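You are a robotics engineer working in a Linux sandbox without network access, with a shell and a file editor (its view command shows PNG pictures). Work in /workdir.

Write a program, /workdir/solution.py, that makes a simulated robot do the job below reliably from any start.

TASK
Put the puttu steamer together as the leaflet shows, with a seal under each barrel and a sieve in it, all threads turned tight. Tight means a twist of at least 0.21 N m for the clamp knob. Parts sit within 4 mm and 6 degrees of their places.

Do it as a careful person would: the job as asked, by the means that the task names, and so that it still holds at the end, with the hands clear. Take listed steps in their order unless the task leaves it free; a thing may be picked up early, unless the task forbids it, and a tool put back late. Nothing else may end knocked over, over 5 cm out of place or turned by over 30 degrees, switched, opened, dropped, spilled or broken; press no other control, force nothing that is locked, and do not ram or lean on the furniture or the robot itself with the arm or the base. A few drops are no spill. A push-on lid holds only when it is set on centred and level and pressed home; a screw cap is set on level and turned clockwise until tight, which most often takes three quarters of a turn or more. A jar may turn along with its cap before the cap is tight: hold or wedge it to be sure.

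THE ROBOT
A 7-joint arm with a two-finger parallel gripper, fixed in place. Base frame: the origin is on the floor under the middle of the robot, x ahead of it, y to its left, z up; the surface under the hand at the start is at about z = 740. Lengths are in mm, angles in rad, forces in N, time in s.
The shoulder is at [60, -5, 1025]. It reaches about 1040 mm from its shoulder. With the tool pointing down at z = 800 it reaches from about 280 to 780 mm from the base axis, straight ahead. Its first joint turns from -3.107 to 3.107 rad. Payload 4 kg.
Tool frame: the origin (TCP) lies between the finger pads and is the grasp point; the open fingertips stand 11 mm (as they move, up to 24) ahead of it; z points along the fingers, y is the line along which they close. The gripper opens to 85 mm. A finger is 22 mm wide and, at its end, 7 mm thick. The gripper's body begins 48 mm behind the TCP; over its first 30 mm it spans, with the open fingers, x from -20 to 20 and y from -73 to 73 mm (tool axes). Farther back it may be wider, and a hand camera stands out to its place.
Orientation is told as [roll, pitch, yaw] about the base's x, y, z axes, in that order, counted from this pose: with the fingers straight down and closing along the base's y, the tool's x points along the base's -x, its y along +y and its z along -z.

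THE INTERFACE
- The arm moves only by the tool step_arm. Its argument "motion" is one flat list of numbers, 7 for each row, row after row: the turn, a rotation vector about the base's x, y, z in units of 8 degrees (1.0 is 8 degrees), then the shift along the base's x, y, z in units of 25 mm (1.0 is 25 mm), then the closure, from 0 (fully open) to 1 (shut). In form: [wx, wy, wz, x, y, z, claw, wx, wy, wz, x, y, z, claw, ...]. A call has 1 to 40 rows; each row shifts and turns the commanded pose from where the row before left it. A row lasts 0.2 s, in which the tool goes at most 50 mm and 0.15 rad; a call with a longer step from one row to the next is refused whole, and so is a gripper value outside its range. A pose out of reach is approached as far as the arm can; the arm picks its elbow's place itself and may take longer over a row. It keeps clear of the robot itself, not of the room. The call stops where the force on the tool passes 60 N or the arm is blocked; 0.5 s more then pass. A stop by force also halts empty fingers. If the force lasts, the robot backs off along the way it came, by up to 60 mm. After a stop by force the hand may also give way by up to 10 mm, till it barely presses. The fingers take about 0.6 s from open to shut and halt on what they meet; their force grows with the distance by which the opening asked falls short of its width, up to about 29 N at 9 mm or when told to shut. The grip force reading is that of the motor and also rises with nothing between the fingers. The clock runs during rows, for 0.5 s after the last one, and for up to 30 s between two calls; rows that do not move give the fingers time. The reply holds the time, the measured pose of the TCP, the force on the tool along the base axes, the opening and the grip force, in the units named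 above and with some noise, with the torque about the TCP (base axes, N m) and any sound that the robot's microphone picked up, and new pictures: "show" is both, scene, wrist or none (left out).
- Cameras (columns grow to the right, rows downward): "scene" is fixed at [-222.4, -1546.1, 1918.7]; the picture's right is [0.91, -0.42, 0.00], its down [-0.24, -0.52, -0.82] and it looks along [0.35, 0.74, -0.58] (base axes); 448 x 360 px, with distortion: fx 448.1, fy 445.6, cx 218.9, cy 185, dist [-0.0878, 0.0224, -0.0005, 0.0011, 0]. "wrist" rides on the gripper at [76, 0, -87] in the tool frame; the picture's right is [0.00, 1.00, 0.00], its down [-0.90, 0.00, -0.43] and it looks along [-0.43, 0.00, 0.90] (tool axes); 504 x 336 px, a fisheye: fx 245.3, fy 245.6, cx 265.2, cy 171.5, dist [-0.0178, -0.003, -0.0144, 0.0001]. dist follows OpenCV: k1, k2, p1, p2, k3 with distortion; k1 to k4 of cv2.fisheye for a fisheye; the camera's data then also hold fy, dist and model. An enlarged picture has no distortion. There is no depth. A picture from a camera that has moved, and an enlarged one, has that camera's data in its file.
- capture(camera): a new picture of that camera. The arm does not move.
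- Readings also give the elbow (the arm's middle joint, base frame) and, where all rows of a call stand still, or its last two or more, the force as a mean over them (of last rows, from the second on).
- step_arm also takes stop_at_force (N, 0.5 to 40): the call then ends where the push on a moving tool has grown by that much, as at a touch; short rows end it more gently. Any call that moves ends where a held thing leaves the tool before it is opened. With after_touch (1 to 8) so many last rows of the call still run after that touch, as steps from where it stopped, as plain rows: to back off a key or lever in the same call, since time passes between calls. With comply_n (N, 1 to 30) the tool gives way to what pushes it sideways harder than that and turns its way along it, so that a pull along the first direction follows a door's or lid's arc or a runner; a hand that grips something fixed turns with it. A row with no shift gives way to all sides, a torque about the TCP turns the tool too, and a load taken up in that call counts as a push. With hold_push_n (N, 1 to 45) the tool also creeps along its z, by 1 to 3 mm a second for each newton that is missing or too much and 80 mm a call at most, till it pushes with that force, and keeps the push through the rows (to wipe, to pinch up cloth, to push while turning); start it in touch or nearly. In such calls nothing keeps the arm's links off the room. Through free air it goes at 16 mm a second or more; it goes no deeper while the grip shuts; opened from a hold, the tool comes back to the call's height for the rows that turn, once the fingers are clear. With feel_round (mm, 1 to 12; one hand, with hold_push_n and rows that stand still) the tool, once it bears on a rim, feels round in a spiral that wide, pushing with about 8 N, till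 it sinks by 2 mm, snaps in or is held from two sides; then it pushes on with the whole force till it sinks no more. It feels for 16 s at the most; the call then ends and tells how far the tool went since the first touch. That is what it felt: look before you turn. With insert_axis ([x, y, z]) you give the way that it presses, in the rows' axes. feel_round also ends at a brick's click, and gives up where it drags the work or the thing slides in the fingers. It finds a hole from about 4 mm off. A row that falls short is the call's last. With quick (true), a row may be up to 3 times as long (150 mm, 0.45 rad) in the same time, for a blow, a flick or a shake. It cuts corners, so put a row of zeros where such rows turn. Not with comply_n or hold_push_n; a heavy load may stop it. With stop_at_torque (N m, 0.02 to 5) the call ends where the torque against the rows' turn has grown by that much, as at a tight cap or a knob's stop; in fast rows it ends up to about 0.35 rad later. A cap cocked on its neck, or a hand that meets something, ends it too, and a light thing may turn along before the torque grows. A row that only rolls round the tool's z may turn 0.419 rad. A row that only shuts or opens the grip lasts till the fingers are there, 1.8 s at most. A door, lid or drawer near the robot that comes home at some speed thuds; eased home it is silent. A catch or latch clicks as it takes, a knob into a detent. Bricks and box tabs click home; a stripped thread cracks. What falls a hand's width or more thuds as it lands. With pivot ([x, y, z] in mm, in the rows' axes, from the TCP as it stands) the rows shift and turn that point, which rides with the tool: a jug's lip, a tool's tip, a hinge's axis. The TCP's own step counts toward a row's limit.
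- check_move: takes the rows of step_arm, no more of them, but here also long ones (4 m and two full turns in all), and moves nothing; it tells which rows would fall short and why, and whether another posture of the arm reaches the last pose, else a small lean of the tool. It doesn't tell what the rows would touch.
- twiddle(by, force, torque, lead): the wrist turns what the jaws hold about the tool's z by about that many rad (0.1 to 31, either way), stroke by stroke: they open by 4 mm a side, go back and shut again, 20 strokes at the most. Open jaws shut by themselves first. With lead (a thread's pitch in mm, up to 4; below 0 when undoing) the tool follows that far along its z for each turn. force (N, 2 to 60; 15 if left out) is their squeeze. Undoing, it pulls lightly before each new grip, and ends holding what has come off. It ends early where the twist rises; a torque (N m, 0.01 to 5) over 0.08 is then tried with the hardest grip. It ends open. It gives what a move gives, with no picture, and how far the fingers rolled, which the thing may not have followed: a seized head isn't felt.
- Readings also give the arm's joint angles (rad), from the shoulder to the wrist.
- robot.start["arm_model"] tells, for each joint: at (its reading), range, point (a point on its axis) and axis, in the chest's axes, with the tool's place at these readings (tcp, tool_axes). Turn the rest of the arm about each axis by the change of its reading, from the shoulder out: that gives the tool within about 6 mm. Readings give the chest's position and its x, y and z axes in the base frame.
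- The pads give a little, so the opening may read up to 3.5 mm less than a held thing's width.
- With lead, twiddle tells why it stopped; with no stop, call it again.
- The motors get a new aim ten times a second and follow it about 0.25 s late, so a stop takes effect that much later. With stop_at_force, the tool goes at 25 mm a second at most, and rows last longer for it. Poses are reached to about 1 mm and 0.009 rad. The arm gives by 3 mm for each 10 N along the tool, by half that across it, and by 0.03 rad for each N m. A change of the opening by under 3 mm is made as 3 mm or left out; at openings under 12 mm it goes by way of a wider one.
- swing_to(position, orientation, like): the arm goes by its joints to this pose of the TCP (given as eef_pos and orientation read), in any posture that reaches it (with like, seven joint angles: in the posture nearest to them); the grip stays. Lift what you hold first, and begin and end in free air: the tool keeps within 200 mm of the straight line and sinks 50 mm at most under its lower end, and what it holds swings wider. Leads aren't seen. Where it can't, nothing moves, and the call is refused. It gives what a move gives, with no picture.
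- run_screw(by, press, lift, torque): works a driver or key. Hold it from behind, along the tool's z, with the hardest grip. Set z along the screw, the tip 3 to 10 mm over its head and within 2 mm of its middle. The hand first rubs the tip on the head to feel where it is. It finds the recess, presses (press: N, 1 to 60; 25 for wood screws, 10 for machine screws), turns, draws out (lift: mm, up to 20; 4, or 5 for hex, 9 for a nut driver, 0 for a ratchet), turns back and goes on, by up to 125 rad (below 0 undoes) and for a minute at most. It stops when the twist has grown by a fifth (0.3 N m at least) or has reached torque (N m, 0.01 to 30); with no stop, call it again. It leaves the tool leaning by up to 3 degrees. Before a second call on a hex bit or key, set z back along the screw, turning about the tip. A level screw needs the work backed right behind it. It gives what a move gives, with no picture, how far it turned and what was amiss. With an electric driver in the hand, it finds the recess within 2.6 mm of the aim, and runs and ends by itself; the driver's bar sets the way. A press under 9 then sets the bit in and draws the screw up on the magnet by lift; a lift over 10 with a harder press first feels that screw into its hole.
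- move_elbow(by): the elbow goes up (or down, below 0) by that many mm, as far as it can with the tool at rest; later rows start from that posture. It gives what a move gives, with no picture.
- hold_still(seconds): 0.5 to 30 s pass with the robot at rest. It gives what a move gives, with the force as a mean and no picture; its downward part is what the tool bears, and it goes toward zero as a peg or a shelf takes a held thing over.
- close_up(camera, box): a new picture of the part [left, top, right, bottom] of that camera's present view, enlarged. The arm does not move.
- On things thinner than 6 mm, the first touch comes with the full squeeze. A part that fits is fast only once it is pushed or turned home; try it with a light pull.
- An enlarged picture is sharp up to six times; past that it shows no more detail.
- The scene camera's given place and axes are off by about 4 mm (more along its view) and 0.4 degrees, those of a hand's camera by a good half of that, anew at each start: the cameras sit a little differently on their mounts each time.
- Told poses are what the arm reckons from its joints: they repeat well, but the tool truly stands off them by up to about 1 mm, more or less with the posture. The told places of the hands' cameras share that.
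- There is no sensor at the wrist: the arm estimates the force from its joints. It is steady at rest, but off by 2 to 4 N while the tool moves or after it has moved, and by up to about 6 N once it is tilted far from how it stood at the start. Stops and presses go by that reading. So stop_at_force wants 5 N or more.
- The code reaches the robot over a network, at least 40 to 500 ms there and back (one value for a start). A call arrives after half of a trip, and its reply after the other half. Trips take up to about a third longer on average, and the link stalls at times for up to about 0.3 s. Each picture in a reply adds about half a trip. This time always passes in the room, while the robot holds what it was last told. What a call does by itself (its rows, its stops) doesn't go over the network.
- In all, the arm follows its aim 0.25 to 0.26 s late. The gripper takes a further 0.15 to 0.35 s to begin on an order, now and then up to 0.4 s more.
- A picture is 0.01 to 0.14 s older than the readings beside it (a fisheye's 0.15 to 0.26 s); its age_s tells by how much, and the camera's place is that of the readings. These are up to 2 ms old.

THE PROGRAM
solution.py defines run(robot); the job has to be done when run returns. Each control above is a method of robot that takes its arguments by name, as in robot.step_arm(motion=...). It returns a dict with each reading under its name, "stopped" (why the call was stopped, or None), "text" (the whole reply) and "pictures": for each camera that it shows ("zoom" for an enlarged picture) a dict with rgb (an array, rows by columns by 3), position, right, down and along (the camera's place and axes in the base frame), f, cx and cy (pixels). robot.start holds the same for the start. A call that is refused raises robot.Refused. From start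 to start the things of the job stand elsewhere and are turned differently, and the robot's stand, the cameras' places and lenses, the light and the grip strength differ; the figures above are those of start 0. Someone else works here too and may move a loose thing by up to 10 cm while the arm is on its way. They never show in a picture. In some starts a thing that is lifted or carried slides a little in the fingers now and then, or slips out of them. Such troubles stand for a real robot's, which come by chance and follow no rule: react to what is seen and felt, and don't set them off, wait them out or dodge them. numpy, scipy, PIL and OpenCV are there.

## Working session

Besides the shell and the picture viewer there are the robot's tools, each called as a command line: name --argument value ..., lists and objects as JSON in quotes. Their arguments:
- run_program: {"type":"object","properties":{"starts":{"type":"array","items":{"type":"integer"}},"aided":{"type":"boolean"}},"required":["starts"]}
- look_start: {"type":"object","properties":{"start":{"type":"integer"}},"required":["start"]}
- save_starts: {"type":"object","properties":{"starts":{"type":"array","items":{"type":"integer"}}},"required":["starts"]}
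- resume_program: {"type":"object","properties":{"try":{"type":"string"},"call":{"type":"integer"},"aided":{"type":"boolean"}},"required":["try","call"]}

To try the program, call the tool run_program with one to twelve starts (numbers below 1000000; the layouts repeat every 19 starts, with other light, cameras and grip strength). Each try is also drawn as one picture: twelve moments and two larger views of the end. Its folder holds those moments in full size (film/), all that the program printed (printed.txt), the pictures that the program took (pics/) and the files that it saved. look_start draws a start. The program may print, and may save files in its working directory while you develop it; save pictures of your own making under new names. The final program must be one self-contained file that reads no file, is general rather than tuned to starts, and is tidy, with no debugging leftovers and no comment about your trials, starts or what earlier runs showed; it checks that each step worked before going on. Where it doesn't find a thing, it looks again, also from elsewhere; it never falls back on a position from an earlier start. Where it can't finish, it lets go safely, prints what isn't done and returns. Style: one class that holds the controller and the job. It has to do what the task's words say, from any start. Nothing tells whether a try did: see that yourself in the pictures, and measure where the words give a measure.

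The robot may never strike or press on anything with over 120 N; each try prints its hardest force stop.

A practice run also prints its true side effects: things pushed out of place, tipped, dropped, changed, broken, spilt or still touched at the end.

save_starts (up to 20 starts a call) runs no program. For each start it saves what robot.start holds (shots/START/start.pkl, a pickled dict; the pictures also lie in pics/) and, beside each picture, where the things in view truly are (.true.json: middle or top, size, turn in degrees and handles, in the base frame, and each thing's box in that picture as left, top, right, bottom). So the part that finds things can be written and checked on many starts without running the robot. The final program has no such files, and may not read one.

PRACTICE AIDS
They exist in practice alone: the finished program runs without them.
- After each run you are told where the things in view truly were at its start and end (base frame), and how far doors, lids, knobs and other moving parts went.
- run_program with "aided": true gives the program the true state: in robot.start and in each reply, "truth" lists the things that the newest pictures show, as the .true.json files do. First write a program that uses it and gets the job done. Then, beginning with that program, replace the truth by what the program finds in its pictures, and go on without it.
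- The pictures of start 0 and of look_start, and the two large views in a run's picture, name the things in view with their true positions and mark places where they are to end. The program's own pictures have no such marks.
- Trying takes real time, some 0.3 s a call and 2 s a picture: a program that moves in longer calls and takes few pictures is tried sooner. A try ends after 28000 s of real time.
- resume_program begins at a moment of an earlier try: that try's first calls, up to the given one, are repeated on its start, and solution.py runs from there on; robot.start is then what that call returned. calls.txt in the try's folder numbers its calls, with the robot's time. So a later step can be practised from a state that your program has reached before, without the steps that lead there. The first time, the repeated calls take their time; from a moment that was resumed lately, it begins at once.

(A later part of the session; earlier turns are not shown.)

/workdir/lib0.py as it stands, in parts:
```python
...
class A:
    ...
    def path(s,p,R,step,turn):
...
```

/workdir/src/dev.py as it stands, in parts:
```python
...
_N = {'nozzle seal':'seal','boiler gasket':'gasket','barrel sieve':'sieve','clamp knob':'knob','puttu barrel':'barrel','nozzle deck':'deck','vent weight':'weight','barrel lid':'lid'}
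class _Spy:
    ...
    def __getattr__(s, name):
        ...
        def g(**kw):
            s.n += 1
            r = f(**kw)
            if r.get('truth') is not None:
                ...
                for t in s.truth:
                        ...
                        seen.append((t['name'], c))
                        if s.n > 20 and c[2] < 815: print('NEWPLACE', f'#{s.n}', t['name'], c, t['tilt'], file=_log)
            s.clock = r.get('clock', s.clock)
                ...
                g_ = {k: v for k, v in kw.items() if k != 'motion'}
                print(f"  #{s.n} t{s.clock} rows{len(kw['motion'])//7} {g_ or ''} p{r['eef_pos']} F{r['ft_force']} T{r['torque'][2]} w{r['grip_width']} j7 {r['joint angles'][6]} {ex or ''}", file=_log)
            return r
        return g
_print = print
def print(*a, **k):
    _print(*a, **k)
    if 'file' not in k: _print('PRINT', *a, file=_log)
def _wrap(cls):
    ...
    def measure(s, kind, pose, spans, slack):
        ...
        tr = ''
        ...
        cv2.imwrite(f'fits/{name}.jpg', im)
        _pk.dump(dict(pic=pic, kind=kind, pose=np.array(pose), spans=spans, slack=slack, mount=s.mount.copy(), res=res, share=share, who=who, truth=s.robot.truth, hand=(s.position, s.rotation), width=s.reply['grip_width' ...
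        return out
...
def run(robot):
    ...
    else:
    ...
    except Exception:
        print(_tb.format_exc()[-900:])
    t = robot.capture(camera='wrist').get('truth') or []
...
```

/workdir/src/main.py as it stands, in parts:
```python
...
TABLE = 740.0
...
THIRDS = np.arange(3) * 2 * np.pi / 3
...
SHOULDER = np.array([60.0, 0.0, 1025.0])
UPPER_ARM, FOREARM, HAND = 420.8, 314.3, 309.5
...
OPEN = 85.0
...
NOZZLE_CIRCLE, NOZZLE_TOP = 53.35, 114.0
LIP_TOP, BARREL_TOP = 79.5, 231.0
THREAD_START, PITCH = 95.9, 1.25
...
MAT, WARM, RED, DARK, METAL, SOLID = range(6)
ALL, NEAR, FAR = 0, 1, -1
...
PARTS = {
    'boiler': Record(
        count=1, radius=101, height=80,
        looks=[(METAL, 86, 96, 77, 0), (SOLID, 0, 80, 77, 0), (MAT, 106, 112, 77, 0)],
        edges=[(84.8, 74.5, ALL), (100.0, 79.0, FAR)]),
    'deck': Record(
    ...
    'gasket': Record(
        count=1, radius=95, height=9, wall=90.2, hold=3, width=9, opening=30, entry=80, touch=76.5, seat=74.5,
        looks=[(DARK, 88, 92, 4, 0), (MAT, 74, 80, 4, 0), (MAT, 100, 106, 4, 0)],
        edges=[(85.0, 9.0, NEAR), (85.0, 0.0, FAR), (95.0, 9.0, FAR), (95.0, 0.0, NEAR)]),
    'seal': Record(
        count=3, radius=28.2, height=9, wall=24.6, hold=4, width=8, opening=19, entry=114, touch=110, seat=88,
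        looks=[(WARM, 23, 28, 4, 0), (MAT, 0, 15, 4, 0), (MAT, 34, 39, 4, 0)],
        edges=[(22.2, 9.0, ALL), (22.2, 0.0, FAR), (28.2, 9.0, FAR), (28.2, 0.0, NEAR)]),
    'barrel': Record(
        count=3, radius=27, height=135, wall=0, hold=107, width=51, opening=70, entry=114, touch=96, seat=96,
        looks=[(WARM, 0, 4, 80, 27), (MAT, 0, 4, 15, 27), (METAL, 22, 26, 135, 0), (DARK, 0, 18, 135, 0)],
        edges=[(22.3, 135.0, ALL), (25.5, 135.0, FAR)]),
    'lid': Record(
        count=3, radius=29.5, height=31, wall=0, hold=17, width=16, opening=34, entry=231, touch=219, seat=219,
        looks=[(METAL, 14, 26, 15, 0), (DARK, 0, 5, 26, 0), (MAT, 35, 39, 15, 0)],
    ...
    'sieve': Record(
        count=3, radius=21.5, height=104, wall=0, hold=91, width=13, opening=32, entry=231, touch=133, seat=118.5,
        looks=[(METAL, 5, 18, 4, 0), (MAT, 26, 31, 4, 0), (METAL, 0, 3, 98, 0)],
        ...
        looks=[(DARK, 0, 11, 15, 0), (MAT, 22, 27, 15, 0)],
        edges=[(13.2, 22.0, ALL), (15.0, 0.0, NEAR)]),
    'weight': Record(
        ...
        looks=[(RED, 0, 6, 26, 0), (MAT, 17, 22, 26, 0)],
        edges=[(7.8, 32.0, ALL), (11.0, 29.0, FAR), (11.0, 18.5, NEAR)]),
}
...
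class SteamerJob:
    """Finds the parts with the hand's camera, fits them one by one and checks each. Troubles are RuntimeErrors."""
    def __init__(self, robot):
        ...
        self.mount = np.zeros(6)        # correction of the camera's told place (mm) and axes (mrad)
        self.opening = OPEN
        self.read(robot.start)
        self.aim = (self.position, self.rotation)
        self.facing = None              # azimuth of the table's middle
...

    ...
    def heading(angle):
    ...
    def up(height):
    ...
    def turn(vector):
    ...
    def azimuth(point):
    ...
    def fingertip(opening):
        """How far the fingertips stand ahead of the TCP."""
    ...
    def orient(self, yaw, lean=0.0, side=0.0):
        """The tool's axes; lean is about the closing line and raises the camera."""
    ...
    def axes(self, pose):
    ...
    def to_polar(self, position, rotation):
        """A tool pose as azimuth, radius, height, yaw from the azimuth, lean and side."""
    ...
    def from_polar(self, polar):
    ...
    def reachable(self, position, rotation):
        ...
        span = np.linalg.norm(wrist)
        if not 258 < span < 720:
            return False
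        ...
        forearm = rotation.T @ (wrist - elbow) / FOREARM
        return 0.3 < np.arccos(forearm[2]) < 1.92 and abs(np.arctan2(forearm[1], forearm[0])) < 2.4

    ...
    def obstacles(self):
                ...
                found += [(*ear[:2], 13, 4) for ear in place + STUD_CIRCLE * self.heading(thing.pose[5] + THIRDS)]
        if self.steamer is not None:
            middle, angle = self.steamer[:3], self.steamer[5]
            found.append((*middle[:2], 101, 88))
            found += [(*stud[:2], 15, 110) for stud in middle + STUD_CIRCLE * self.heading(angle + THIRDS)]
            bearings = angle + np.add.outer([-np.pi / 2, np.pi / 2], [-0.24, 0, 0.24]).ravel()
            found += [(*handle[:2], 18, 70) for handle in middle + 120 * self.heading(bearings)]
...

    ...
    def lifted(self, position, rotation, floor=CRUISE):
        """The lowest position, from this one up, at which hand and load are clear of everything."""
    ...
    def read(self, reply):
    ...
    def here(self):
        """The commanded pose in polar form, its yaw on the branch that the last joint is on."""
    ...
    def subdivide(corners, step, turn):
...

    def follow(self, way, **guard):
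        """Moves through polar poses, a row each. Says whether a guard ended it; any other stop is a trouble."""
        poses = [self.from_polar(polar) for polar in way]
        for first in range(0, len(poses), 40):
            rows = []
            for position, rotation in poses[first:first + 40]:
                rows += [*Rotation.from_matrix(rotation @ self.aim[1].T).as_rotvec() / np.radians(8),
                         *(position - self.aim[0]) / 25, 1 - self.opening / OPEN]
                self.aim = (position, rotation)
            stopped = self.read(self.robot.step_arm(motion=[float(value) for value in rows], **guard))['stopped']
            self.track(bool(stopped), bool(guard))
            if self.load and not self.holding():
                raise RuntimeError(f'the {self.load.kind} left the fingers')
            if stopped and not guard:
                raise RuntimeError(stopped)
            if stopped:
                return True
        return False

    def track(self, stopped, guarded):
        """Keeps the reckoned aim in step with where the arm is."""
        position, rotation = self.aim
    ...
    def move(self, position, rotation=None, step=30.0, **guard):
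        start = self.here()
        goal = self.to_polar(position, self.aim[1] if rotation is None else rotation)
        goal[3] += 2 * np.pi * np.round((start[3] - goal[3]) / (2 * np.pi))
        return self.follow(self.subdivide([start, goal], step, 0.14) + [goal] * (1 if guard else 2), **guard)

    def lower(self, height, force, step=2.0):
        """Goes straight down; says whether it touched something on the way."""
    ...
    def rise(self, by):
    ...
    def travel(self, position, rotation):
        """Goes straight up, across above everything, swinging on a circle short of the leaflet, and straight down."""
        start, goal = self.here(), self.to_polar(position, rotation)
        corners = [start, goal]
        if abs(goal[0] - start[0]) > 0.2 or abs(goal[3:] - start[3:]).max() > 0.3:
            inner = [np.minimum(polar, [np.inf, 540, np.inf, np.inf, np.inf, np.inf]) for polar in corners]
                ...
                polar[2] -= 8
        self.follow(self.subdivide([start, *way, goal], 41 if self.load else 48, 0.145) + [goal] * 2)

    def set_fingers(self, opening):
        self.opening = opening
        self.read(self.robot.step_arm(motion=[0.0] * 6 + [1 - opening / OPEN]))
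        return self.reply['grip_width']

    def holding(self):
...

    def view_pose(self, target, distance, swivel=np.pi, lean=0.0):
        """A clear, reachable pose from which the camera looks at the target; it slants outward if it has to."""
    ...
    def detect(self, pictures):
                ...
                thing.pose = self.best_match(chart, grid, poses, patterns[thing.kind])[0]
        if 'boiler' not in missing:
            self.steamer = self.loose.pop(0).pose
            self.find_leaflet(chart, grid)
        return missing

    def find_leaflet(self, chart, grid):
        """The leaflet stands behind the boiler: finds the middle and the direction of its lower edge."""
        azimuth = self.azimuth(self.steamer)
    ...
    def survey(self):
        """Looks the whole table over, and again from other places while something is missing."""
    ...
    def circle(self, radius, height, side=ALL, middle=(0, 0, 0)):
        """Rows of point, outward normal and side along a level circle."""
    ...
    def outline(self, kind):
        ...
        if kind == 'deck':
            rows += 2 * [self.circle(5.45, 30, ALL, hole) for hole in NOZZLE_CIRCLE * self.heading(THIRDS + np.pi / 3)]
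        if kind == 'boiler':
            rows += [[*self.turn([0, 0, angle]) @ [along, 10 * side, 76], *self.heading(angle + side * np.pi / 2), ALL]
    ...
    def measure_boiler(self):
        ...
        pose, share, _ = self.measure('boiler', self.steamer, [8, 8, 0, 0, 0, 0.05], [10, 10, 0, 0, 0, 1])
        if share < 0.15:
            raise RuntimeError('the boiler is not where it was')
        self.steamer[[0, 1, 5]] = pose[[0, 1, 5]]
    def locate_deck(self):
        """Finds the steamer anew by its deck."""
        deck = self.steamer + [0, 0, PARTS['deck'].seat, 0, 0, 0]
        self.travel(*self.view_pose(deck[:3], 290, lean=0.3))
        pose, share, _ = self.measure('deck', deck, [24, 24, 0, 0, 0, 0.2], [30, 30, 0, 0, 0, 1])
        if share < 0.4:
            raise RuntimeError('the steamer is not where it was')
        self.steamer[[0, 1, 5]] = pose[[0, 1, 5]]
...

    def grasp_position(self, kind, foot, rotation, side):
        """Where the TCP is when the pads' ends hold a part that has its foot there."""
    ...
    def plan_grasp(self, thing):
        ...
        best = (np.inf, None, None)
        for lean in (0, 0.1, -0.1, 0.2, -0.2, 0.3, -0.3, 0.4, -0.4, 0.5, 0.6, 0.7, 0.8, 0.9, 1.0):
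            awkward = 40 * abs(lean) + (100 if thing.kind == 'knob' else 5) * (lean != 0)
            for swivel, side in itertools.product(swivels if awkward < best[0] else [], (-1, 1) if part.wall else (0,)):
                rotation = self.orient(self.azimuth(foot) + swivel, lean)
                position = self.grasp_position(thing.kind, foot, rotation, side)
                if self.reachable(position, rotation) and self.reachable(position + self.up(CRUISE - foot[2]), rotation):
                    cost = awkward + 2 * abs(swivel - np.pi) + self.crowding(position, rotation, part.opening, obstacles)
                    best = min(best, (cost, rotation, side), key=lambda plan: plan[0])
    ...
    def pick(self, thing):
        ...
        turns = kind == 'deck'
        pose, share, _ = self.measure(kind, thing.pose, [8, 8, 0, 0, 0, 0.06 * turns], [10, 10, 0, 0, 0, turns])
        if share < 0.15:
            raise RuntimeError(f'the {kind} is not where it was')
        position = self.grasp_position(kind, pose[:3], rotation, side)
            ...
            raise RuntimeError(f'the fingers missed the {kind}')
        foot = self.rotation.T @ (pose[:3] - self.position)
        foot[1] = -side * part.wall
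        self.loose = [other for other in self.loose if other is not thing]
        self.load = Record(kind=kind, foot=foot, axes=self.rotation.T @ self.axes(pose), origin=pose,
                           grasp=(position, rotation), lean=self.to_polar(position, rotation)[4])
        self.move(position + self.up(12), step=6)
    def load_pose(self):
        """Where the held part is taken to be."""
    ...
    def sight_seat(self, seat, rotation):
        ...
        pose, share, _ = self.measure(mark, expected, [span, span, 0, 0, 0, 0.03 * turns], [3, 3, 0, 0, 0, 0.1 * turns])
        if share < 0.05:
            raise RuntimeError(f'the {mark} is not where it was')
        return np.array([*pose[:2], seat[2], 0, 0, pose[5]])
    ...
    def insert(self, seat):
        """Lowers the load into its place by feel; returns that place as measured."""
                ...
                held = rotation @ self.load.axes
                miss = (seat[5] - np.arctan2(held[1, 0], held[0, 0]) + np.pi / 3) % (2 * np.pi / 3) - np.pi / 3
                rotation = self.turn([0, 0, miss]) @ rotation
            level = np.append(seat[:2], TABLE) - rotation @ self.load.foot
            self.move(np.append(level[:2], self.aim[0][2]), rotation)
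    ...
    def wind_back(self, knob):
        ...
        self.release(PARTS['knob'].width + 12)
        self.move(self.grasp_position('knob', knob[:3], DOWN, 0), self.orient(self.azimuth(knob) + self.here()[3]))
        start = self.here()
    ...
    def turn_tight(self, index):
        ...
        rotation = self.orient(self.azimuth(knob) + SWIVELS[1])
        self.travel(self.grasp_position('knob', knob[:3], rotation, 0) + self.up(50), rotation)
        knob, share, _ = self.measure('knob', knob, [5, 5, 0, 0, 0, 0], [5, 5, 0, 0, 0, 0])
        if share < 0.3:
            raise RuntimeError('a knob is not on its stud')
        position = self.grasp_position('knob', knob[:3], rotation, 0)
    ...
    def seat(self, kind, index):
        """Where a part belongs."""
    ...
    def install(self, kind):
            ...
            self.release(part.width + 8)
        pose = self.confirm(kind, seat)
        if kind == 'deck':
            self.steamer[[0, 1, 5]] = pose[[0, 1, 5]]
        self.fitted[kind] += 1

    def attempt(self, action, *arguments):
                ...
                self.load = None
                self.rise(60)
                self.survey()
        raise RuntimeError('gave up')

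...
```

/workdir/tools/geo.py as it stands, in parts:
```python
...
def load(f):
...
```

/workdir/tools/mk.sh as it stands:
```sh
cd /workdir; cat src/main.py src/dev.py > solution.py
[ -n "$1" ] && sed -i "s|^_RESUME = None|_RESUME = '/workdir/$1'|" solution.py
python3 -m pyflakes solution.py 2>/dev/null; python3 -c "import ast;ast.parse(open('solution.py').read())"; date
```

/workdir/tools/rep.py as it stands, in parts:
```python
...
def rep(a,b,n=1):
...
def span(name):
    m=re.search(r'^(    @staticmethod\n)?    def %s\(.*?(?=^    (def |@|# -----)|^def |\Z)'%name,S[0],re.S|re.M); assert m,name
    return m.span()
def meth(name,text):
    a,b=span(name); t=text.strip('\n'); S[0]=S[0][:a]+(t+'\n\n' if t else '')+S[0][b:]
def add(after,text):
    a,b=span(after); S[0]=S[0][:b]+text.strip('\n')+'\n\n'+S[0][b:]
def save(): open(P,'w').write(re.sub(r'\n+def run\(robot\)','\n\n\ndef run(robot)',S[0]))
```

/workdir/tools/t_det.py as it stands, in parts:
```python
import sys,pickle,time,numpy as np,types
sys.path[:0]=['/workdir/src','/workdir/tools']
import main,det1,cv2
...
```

```bash
cd /workdir; cat > /tmp/e4.py <<'EOF'
import sys; sys.path.insert(0,'/workdir/tools')
from rep import *
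rep("edges=[(84.8, 74.5, ALL), (100.0, 79.0, FAR)]),","edges=[(85.4, 74.5, ALL), (100.4, 79.0, FAR)]),")
rep("looks=[(METAL, 86, 96, 77, 0), (SOLID, 0, 80, 77, 0), (MAT, 106, 112, 77, 0)],","looks=[(SOLID, 86, 96, 77, 0), (SOLID, 0, 80, 77, 0), (MAT, 106, 112, 77, 0)],")
rep("edges=[(85.0, 9.0, NEAR), (85.0, 0.0, FAR), (95.0, 9.0, FAR), (95.0, 0.0, NEAR)]),","edges=[(86.0, 9.0, NEAR), (85.8, 0.5, FAR), (95.1, 9.0, FAR), (94.8, 0.0, NEAR)]),")
rep("wall=90.2","wall=90.4")
rep("count=3, radius=28.2, height=9, wall=24.6, hold=4,","count=3, radius=28.6, height=9, wall=24.9, hold=3,")
rep("entry=114, touch=110, seat=88","entry=114, touch=111, seat=88")
rep("edges=[(22.2, 9.0, ALL), (22.2, 0.0, FAR), (28.2, 9.0, FAR), (28.2, 0.0, NEAR)]),","edges=[(22.6, 7.6, ALL), (22.6, 0.8, FAR), (28.6, 8.6, FAR), (28.6, 0.0, NEAR)]),")
rep("entry=114, touch=96, seat=96,\n        looks=[(WARM","entry=114, touch=96.6, seat=96.6,\n        looks=[(WARM")
rep("edges=[(22.3, 135.0, ALL), (25.5, 135.0, FAR)]),","edges=[(22.5, 134.6, ALL), (25.4, 134.8, FAR)]),")
rep("entry=231, touch=219, seat=219","entry=231.5, touch=219.7, seat=219.7")
rep("entry=231, touch=133","entry=231.5, touch=133")
rep("LIP_TOP, BARREL_TOP = 79.5, 231.0","LIP_TOP, BARREL_TOP = 79.5, 231.5")
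rep("edges=[(13.2, 22.0, ALL), (15.0, 0.0, NEAR)]),","edges=[(13.4, 21.5, ALL), (15.1, 0.0, NEAR), (14.9, 19.5, FAR)]),")
rep("edges=[(7.8, 32.0, ALL), (11.0, 29.0, FAR), (11.0, 18.5, NEAR)]),","edges=[(7.9, 32.0, ALL), (10.9, 29.0, FAR), (10.9, 18.5, NEAR)]),")
rep("if not 258 < span < 720:","if not 243 < span < 720:")
rep("return 0.3 < np.arccos(forearm[2]) < 1.92 and abs(np.arctan2(forearm[1], forearm[0])) < 2.4",
    "bend = np.arccos(min(forearm[2], 1.0))\n        return bend < 0.3 or bend < 1.92 and abs(np.arctan2(forearm[1], forearm[0])) < 2.4")
add('read','''
    def command(self, control, **arguments):
        try:
            return self.read(getattr(self.robot, control)(**arguments))
        except self.robot.Refused as refusal:
            self.aim = (self.position, self.rotation)
            raise RuntimeError(f'{control} was refused: {refusal}') from refusal
''')
meth('follow','''
    def follow(self, way, **guard):
        """Moves through polar poses, a row each. Says whether a guard ended it; any other stop is a trouble."""
        poses = [self.from_polar(polar) for polar in way]
        for first in range(0, len(poses), 40):
            rows = []
            for position, rotation in poses[first:first + 40]:
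                rows += [*Rotation.from_matrix(rotation @ self.aim[1].T).as_rotvec() / np.radians(8),
                         *(position - self.aim[0]) / 25, 1 - self.opening / OPEN]
                self.aim = (position, rotation)
            stopped = self.command('step_arm', motion=[float(value) for value in rows], **guard)['stopped']
            short = np.linalg.norm(self.position - self.aim[0]) > 12 and 'out of reach' in self.reply['text']
            self.track(bool(stopped), bool(guard))
            if self.load and not self.holding():
                raise RuntimeError(f'the {self.load.kind} left the fingers')
            if short or stopped and not guard:
                raise RuntimeError(stopped or 'the arm fell short')
            if stopped:
                return True
        return False
''')
add('rise','''
    def raise_elbow(self):
        """The elbow swivels out of the upright as the arm works; brings it back in free air."""
        wrist = self.position - HAND * self.rotation[:, 2]
        if abs((self.reply['elbow'] - SHOULDER) @ self.heading(self.azimuth(wrist) + np.pi / 2)) > 130:
            self.move(self.lifted(*self.aim))
            self.command('move_elbow', by=400)
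            self.aim = (self.position, self.rotation)
''')
rep('''        start, goal = self.here(), self.to_polar(position, rotation)
        corners = [start, goal]
''','''        self.raise_elbow()
        start, goal = self.here(), self.to_polar(position, rotation)
        corners = [start, goal]
''')
rep("        self.follow(self.subdivide([start, *way, goal], 41 if self.load else 48, 0.145) + [goal] * 2)\n",
'''        legs = [start, way[0]], way, [way[-1], goal]
        self.follow([polar for leg in legs for polar in self.subdivide(leg, 41, 0.145) + [leg[-1]]] + [goal])
''')
rep("self.read(self.robot.step_arm(motion=[0.0] * 6 + [1 - opening / OPEN]))\n        return self.reply['grip_width']","return self.command('step_arm', motion=[0.0] * 6 + [1 - opening / OPEN])['grip_width']")
rep('''        if 'boiler' not in missing:
            self.steamer = self.loose.pop(0).pose
            self.find_leaflet(chart, grid)
''','''        if 'boiler' not in missing:
            pose = self.loose.pop(0).pose
            if self.steamer is not None:
                pose[5] = self.steamer[5] + self.within_third(pose[5] - self.steamer[5])
            self.steamer = pose
            self.find_leaflet(chart, grid)
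''')
add('radius','''
    @staticmethod
    def within_third(angle):
        """The smallest turn that does the same to a thing with three like sides."""
        return (angle + np.pi / 3) % (2 * np.pi / 3) - np.pi / 3
''')
rep('''                miss = (seat[5] - np.arctan2(held[1, 0], held[0, 0]) + np.pi / 3) % (2 * np.pi / 3) - np.pi / 3
                rotation = self.turn([0, 0, miss]) @ rotation
''','''                rotation = self.turn([0, 0, self.within_third(seat[5] - np.arctan2(held[1, 0], held[0, 0]))]) @ rotation
''')
rep('''            rows += 2 * [self.circle(5.45, 30, ALL, hole) for hole in NOZZLE_CIRCLE * self.heading(THIRDS + np.pi / 3)]
''','''            for index, nozzle in enumerate(NOZZLE_CIRCLE * self.heading(THIRDS + np.pi / 3)):
                top = [(5.45, 30), (22.5, 147.2), (27.7, 150.7)][sum(index < self.fitted[on] for on in ('barrel', 'lid'))]
                rows += 2 * [self.circle(*top, ALL, nozzle)]
''')
rep("        if share < 0.15:\n            raise RuntimeError('the boiler is not where it was')","        if share < 0.3:\n            raise RuntimeError('the boiler is not where it was')")
rep('''        self.travel(*self.view_pose(deck[:3], 290, lean=0.3))
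        pose, share, _ = self.measure('deck', deck, [24, 24, 0, 0, 0, 0.2], [30, 30, 0, 0, 0, 1])
        if share < 0.4:
''','''        self.look_at(deck[:3], 290)
        pose, share, _ = self.measure('deck', deck, [24, 24, 0, 0, 0, 0.2], [30, 30, 0, 0, 0, 1])
        if share < 0.35:
''')
rep("        self.opening = OPEN\n        self.travel(*self.view_pose(self.steamer[:3] + self.up(LIP_TOP), 290, lean=0.3))\n","        self.look_at(self.steamer[:3] + self.up(LIP_TOP), 290)\n")
add('view_pose','''
    def look_at(self, target, distance):
        """Takes the camera right above the target, with the fingers out of its view."""
        view = self.view_pose(target, distance, lean=0.35)
        if view is None:
            raise RuntimeError('no view from above is free')
        self.travel(*view)
        self.set_fingers(OPEN)
''')
meth('grasp_position','''
    def grasp_position(self, kind, foot, rotation, side=0):
        """Where the TCP is when the pads' ends hold a part that has its foot there."""
        part, slope = PARTS[kind], np.arccos(min(1.0, -rotation[2, 2]))
        pinch = foot + side * part.wall * rotation[:, 1] * [1, 1, 0]
        pinch[2] += part.hold + 8 * np.cos(slope) + 11 * np.sin(slope)
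        return pinch - (self.fingertip(part.width) - 8) * rotation[:, 2]
''')
S[0]=S[0].replace("rotation, 0)","rotation)").replace("DOWN, 0)","DOWN)")
rep('''        for lean in (0, 0.1, -0.1, 0.2, -0.2, 0.3, -0.3, 0.4, -0.4, 0.5, 0.6, 0.7, 0.8, 0.9, 1.0):
            awkward = 40 * abs(lean) + (100 if thing.kind == 'knob' else 5) * (lean != 0)
            for swivel, side in itertools.product(swivels if awkward < best[0] else [], (-1, 1) if part.wall else (0,)):
                rotation = self.orient(self.azimuth(foot) + swivel, lean)
''','''        for lean in (0, 0.1, -0.1, 0.2, -0.2, 0.3, -0.3, 0.4, -0.4, 0.5, 0.6, 0.7, 0.8, 0.9, 1.0):
            awkward = 40 * abs(lean) + (100 if thing.kind in ('knob', 'seal') else 5) * (lean != 0)
            for swivel, side in itertools.product(swivels if awkward < best[0] else [], (-1, 1) if part.wall else (0,)):
                # A small ring would swing round between leaning pads; tilted toward it, they lift it level with them.
                tilt = (0, -side * abs(lean)) if thing.kind == 'seal' else (lean, 0)
                rotation = self.orient(self.azimuth(foot) + swivel, *tilt)
''')
rep('''        pose, share, _ = self.measure(kind, thing.pose, [8, 8, 0, 0, 0, 0.06 * turns], [10, 10, 0, 0, 0, turns])
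        if share < 0.15:
''','''        pose, share, _ = self.measure(kind, thing.pose, [10, 10, 0, 0, 0, 0.06 * turns], [10, 10, 0, 0, 0, turns])
        if share < 0.4:
''')
rep('''        foot = self.rotation.T @ (pose[:3] - self.position)
        foot[1] = -side * part.wall
''','''        azimuth, _, _, swivel, lean, _ = self.to_polar(self.position, self.rotation)
        level = self.orient(azimuth + swivel, lean)
        foot = self.rotation.T @ (pose[:3] + side * part.wall * level[:, 1] - self.position)
        foot[1] = -side * part.wall
''')
rep('''axes=self.rotation.T @ self.axes(pose), origin=pose,
                           grasp=(position, rotation), lean=self.to_polar(position, rotation)[4])''','''axes=level.T @ self.axes(pose), origin=pose,
                           grasp=(position, rotation), lean=round(lean, 2))''')
meth('confirm','''
    def feel_height(self, place, swivel, opening, force):
        """Presses the fingertips on what should be at this place; returns how much higher than that they meet it."""
        self.opening = opening
        rotation = self.orient(self.azimuth(place) + swivel)
        position = place + self.up(self.fingertip(opening))
        self.move(np.append(self.aim[0][:2], position[2] + 36))
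        self.move(position + self.up(36), rotation)
        self.lower(position[2] - 4, force, step=3)
        return self.position[2] - position[2]

    def press_gasket(self):
        """Presses the gasket down at three places, and strokes it inward where it rides on the boiler's lip."""
        for _ in range(3):
            heights = []
            for angle in self.steamer[5] + np.pi / 3 + THIRDS:
                place = self.steamer[:3] + 89 * self.heading(angle) + self.up(PARTS['gasket'].seat + PARTS['gasket'].height)
                swivel = (angle - self.azimuth(place)) % np.pi + np.pi / 2
                heights.append(self.feel_height(place, swivel, 6, 7))
                if heights[-1] > 2.2:
                    self.move(self.aim[0] - 3 * self.heading(angle) - self.up(2), step=1)
            print('GASKET', np.array(heights), file=_log)
            if max(heights) < 2.2:
                return min(heights) > -2.5
        return False

    def press_seal(self, seat):
        """Pushes a seal down its nozzle with a fingertip on either side."""
        swivel = self.here()[3]
        self.rise(14)
        height = self.feel_height(seat[:3] + self.up(8.6), swivel, 48, 14)
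        print('SEAL', height, file=_log)
        return abs(height) < 2.5

    def sits(self, kind, seat):
        """Whether the camera, from where it is, sees a part at its seat."""
        pose, share, _ = self.measure(kind, seat, [3, 3, 6, 0, 0, 0], [2, 2, 5, 0, 0, 0])
        return share > 0.3 and np.linalg.norm(pose[:2] - seat[:2]) < 3.5 and abs(pose[2] - seat[2]) < 5

    def confirm(self, kind, seat):
        """Draws the hand back from a part that it has let go, and checks it by touch or by sight."""
        part = PARTS[kind]
        if kind == 'gasket':
            return self.press_gasket()
        if kind == 'seal':
            return self.press_seal(seat)
        if kind == 'deck':
            self.locate_deck()
            return True
        self.rise(TABLE + part.seat + part.height + 45 + self.fingertip(self.opening) - self.position[2])
        if self.sits(kind, seat):
            return True
        self.look_at(seat[:3] + self.up(part.height), 190)
        return self.sits(kind, seat)
''')
rep('''        pose = self.confirm(kind, seat)
        if kind == 'deck':
            self.steamer[[0, 1, 5]] = pose[[0, 1, 5]]
''','''        if not self.confirm(kind, seat):
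            print(f'the {kind} does not sit right')
''')
rep("        if share < 0.05:\n","        if share < 0.2:\n")
rep('''                self.rise(60)
                self.survey()
''','''                self.move(self.lifted(*self.aim))
                self.survey()
                if self.fitted['deck']:
                    self.locate_deck()
''')
rep('''        start = self.here()
        if start[2] < goal[2] - 30 and self.steamer is not None:
            self.travel(*self.from_polar(goal))
        else:
            raised''','''        if self.steamer is not None:
            self.travel(*self.from_polar(goal))
        else:
            start = self.here()
            raised''')
save()
s=open('/workdir/src/dev.py').read()
s=s.replace("""j7 {r['joint angles'][6]} {ex or ''}", file=_log)
""","""j7 {r['joint angles'][6]} e{r['elbow'][2]:.0f} {ex or ''}", file=_log)
                j = s.__dict__.get('job')
                if j and j.load and s.truth and j.load.kind != 'deck':
                    j.read(r); lp = j.load_pose(); mid = lp[:3] + j.axes(lp)[:, 2] * PARTS[j.load.kind].height / 2
                    c = [t for t in s.truth if _N.get(t['name']) == j.load.kind]
                    if c:
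                        t = min(c, key=lambda t: np.linalg.norm(t['centre'] - mid)); d = j.rotation.T @ (t['centre'] - mid)
                        if 2.5 < np.linalg.norm(d) < 45 or (np.linalg.norm(d) < 45 and t['tilt'] > 2): print('HELD', f'#{s.n}', j.load.kind, d, 'tilt', t['tilt'], file=_log)
            if name == 'move_elbow': print(f"ELBOW #{s.n} t{s.clock} {r['elbow']} {r['eef_pos']} {r['joint angles']} {r['stopped']}", file=_log)
""")
s=s.replace("if s.n > 20 and c[2] < 815:","if s.n > 20 and c[2] < 815 and not (s.job.load and _N.get(t['name']) == s.job.load.kind and np.linalg.norm(c - s.job.position) < 140):")
s=s.replace("    try:\n        j.run()","    spy.job = j\n    try:\n        j.run()")
s=s.replace("print(_tb.format_exc()[-900:])","print(_tb.format_exc(), file=_log); print(_tb.format_exc()[-300:])")
s=s.replace("def print(*a, **k):\n    _print(*a, **k)\n","def print(*a, **k):\n    _print(*a, **k)\n")
open('/workdir/src/dev.py','w').write(s)
EOF
python3 /tmp/e4.py; bash tools/mk.sh; python3 - <<'EOF'
import sys; sys.path.insert(0,'/workdir/src'); import main as M, numpy as np
j=M.SteamerJob.__new__(M.SteamerJob)
for side in (1,-1):
    R=j.orient(0.3,0,-side*0.2); print(side,'ring middle in tool -> height',(R@[0,-side*25,0])[2])
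EOF
cat tools/t_det.py | head -30
```

```text
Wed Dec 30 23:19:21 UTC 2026
1 ring middle in tool -> height 4.9667332698765305
-1 ring middle in tool -> height 4.9667332698765305
import sys,pickle,time,numpy as np,types
sys.path[:0]=['/workdir/src','/workdir/tools']
import main,det1,cv2
from mont import mont
ims=[]
for k in [0,1,2,3,6,9,10,11,12,15,17,18]:
    S=pickle.load(open(f'/workdir/runs/017_start{k}/survey.pkl','rb')); t0=time.time()
    j=main.SteamerJob(types.SimpleNamespace(start=pickle.load(open(f'/workdir/shots/{k}/start.pkl','rb'))))
    h=j.hue(np.array([p['rgb'] for p in S])); j.mat_hue=np.median(h[h<-.2])
    m=j.detect(S); tr=det1.truth(k); s=f'{k} {time.time()-t0:.1f}s {m} B{j.boiler[[0,1,5]].round(2)} L{None if j.leaflet is None else j.leaflet[[0,1,5]].round(2)}'
    last=''
    for t in j.loose:
        d=min([np.hypot(*(t.pose[:2]-c)) for n,c in tr if n==t.kind]+[999])
        s+=(f' |{t.kind[:3]}' if t.kind!=last else '')+f' {t.score*100:.0f}'+(f'({d:.0f})' if d>6 and t.kind not in('knob','deck') else ''); last=t.kind
    print(s)
    p=S[8 if k in(2,3,6,12,15) else 9] if 0 else S[4 if k in(2,3,6,12,15) else 3]; im=p['rgb'][:,:,::-1].copy()
    L=j.leaflet; P=np.array([[0,-210,0],[0,210,0],[132,210,266],[132,-210,266]])@j.axes(L).T+L[:3]
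    for a,b in zip(P,np.roll(P,1,0)):
        for q in j.project(p,np.linspace(a,b,20)): cv2.circle(im,tuple(q.round().astype(int)),1,(0,0,255),-1)
    for x,y,r,z in j.obstacles():
        for q in j.project(p,np.array([x,y,z])+r*j.heading(np.arange(0,6.28,.3))): cv2.circle(im,tuple(q.round().astype(int)),0,(0,255,255),-1)
    ims.append(im)
mont(ims,'/workdir/v/a.png',4,1)
```

```bash
cd /workdir; ls; ls runs | tail -5; wc -l src/*.py; cat tools/mk.sh; cat tools/rep.py
```

```text
cal4.npy
exp.py
lib0.py
pics
runs
shots
solution.py
src
start0
tools
v
024_start17
024_start2
024_start4
025_start17
026_start4
   107 src/dev.py
    12 src/exp1.py
  1050 src/main.py
   943 src/main_v1.py
  2112 total
cd /workdir; cat src/main.py src/dev.py > solution.py
[ -n "$1" ] && sed -i "s|^_RESUME = None|_RESUME = '/workdir/$1'|" solution.py
python3 -m pyflakes solution.py 2>/dev/null; python3 -c "import ast;ast.parse(open('solution.py').read())"; date
"""usage: from rep import *; rep(old,new); meth(name,text); save()"""
import re
P='/workdir/src/main.py'; S=[open(P).read()]
def rep(a,b,n=1):
    assert S[0].count(a)==n,(S[0].count(a),a); S[0]=S[0].replace(a,b)
def span(name):
    m=re.search(r'^(    @staticmethod\n)?    def %s\(.*?(?=^    (def |@|# -----)|^def |\Z)'%name,S[0],re.S|re.M); assert m,name
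    return m.span()
def meth(name,text):
    a,b=span(name); t=text.strip('\n'); S[0]=S[0][:a]+(t+'\n\n' if t else '')+S[0][b:]
def add(after,text):
    a,b=span(after); S[0]=S[0][:b]+text.strip('\n')+'\n\n'+S[0][b:]
def save(): open(P,'w').write(re.sub(r'\n+def run\(robot\)','\n\n\ndef run(robot)',S[0]))
```

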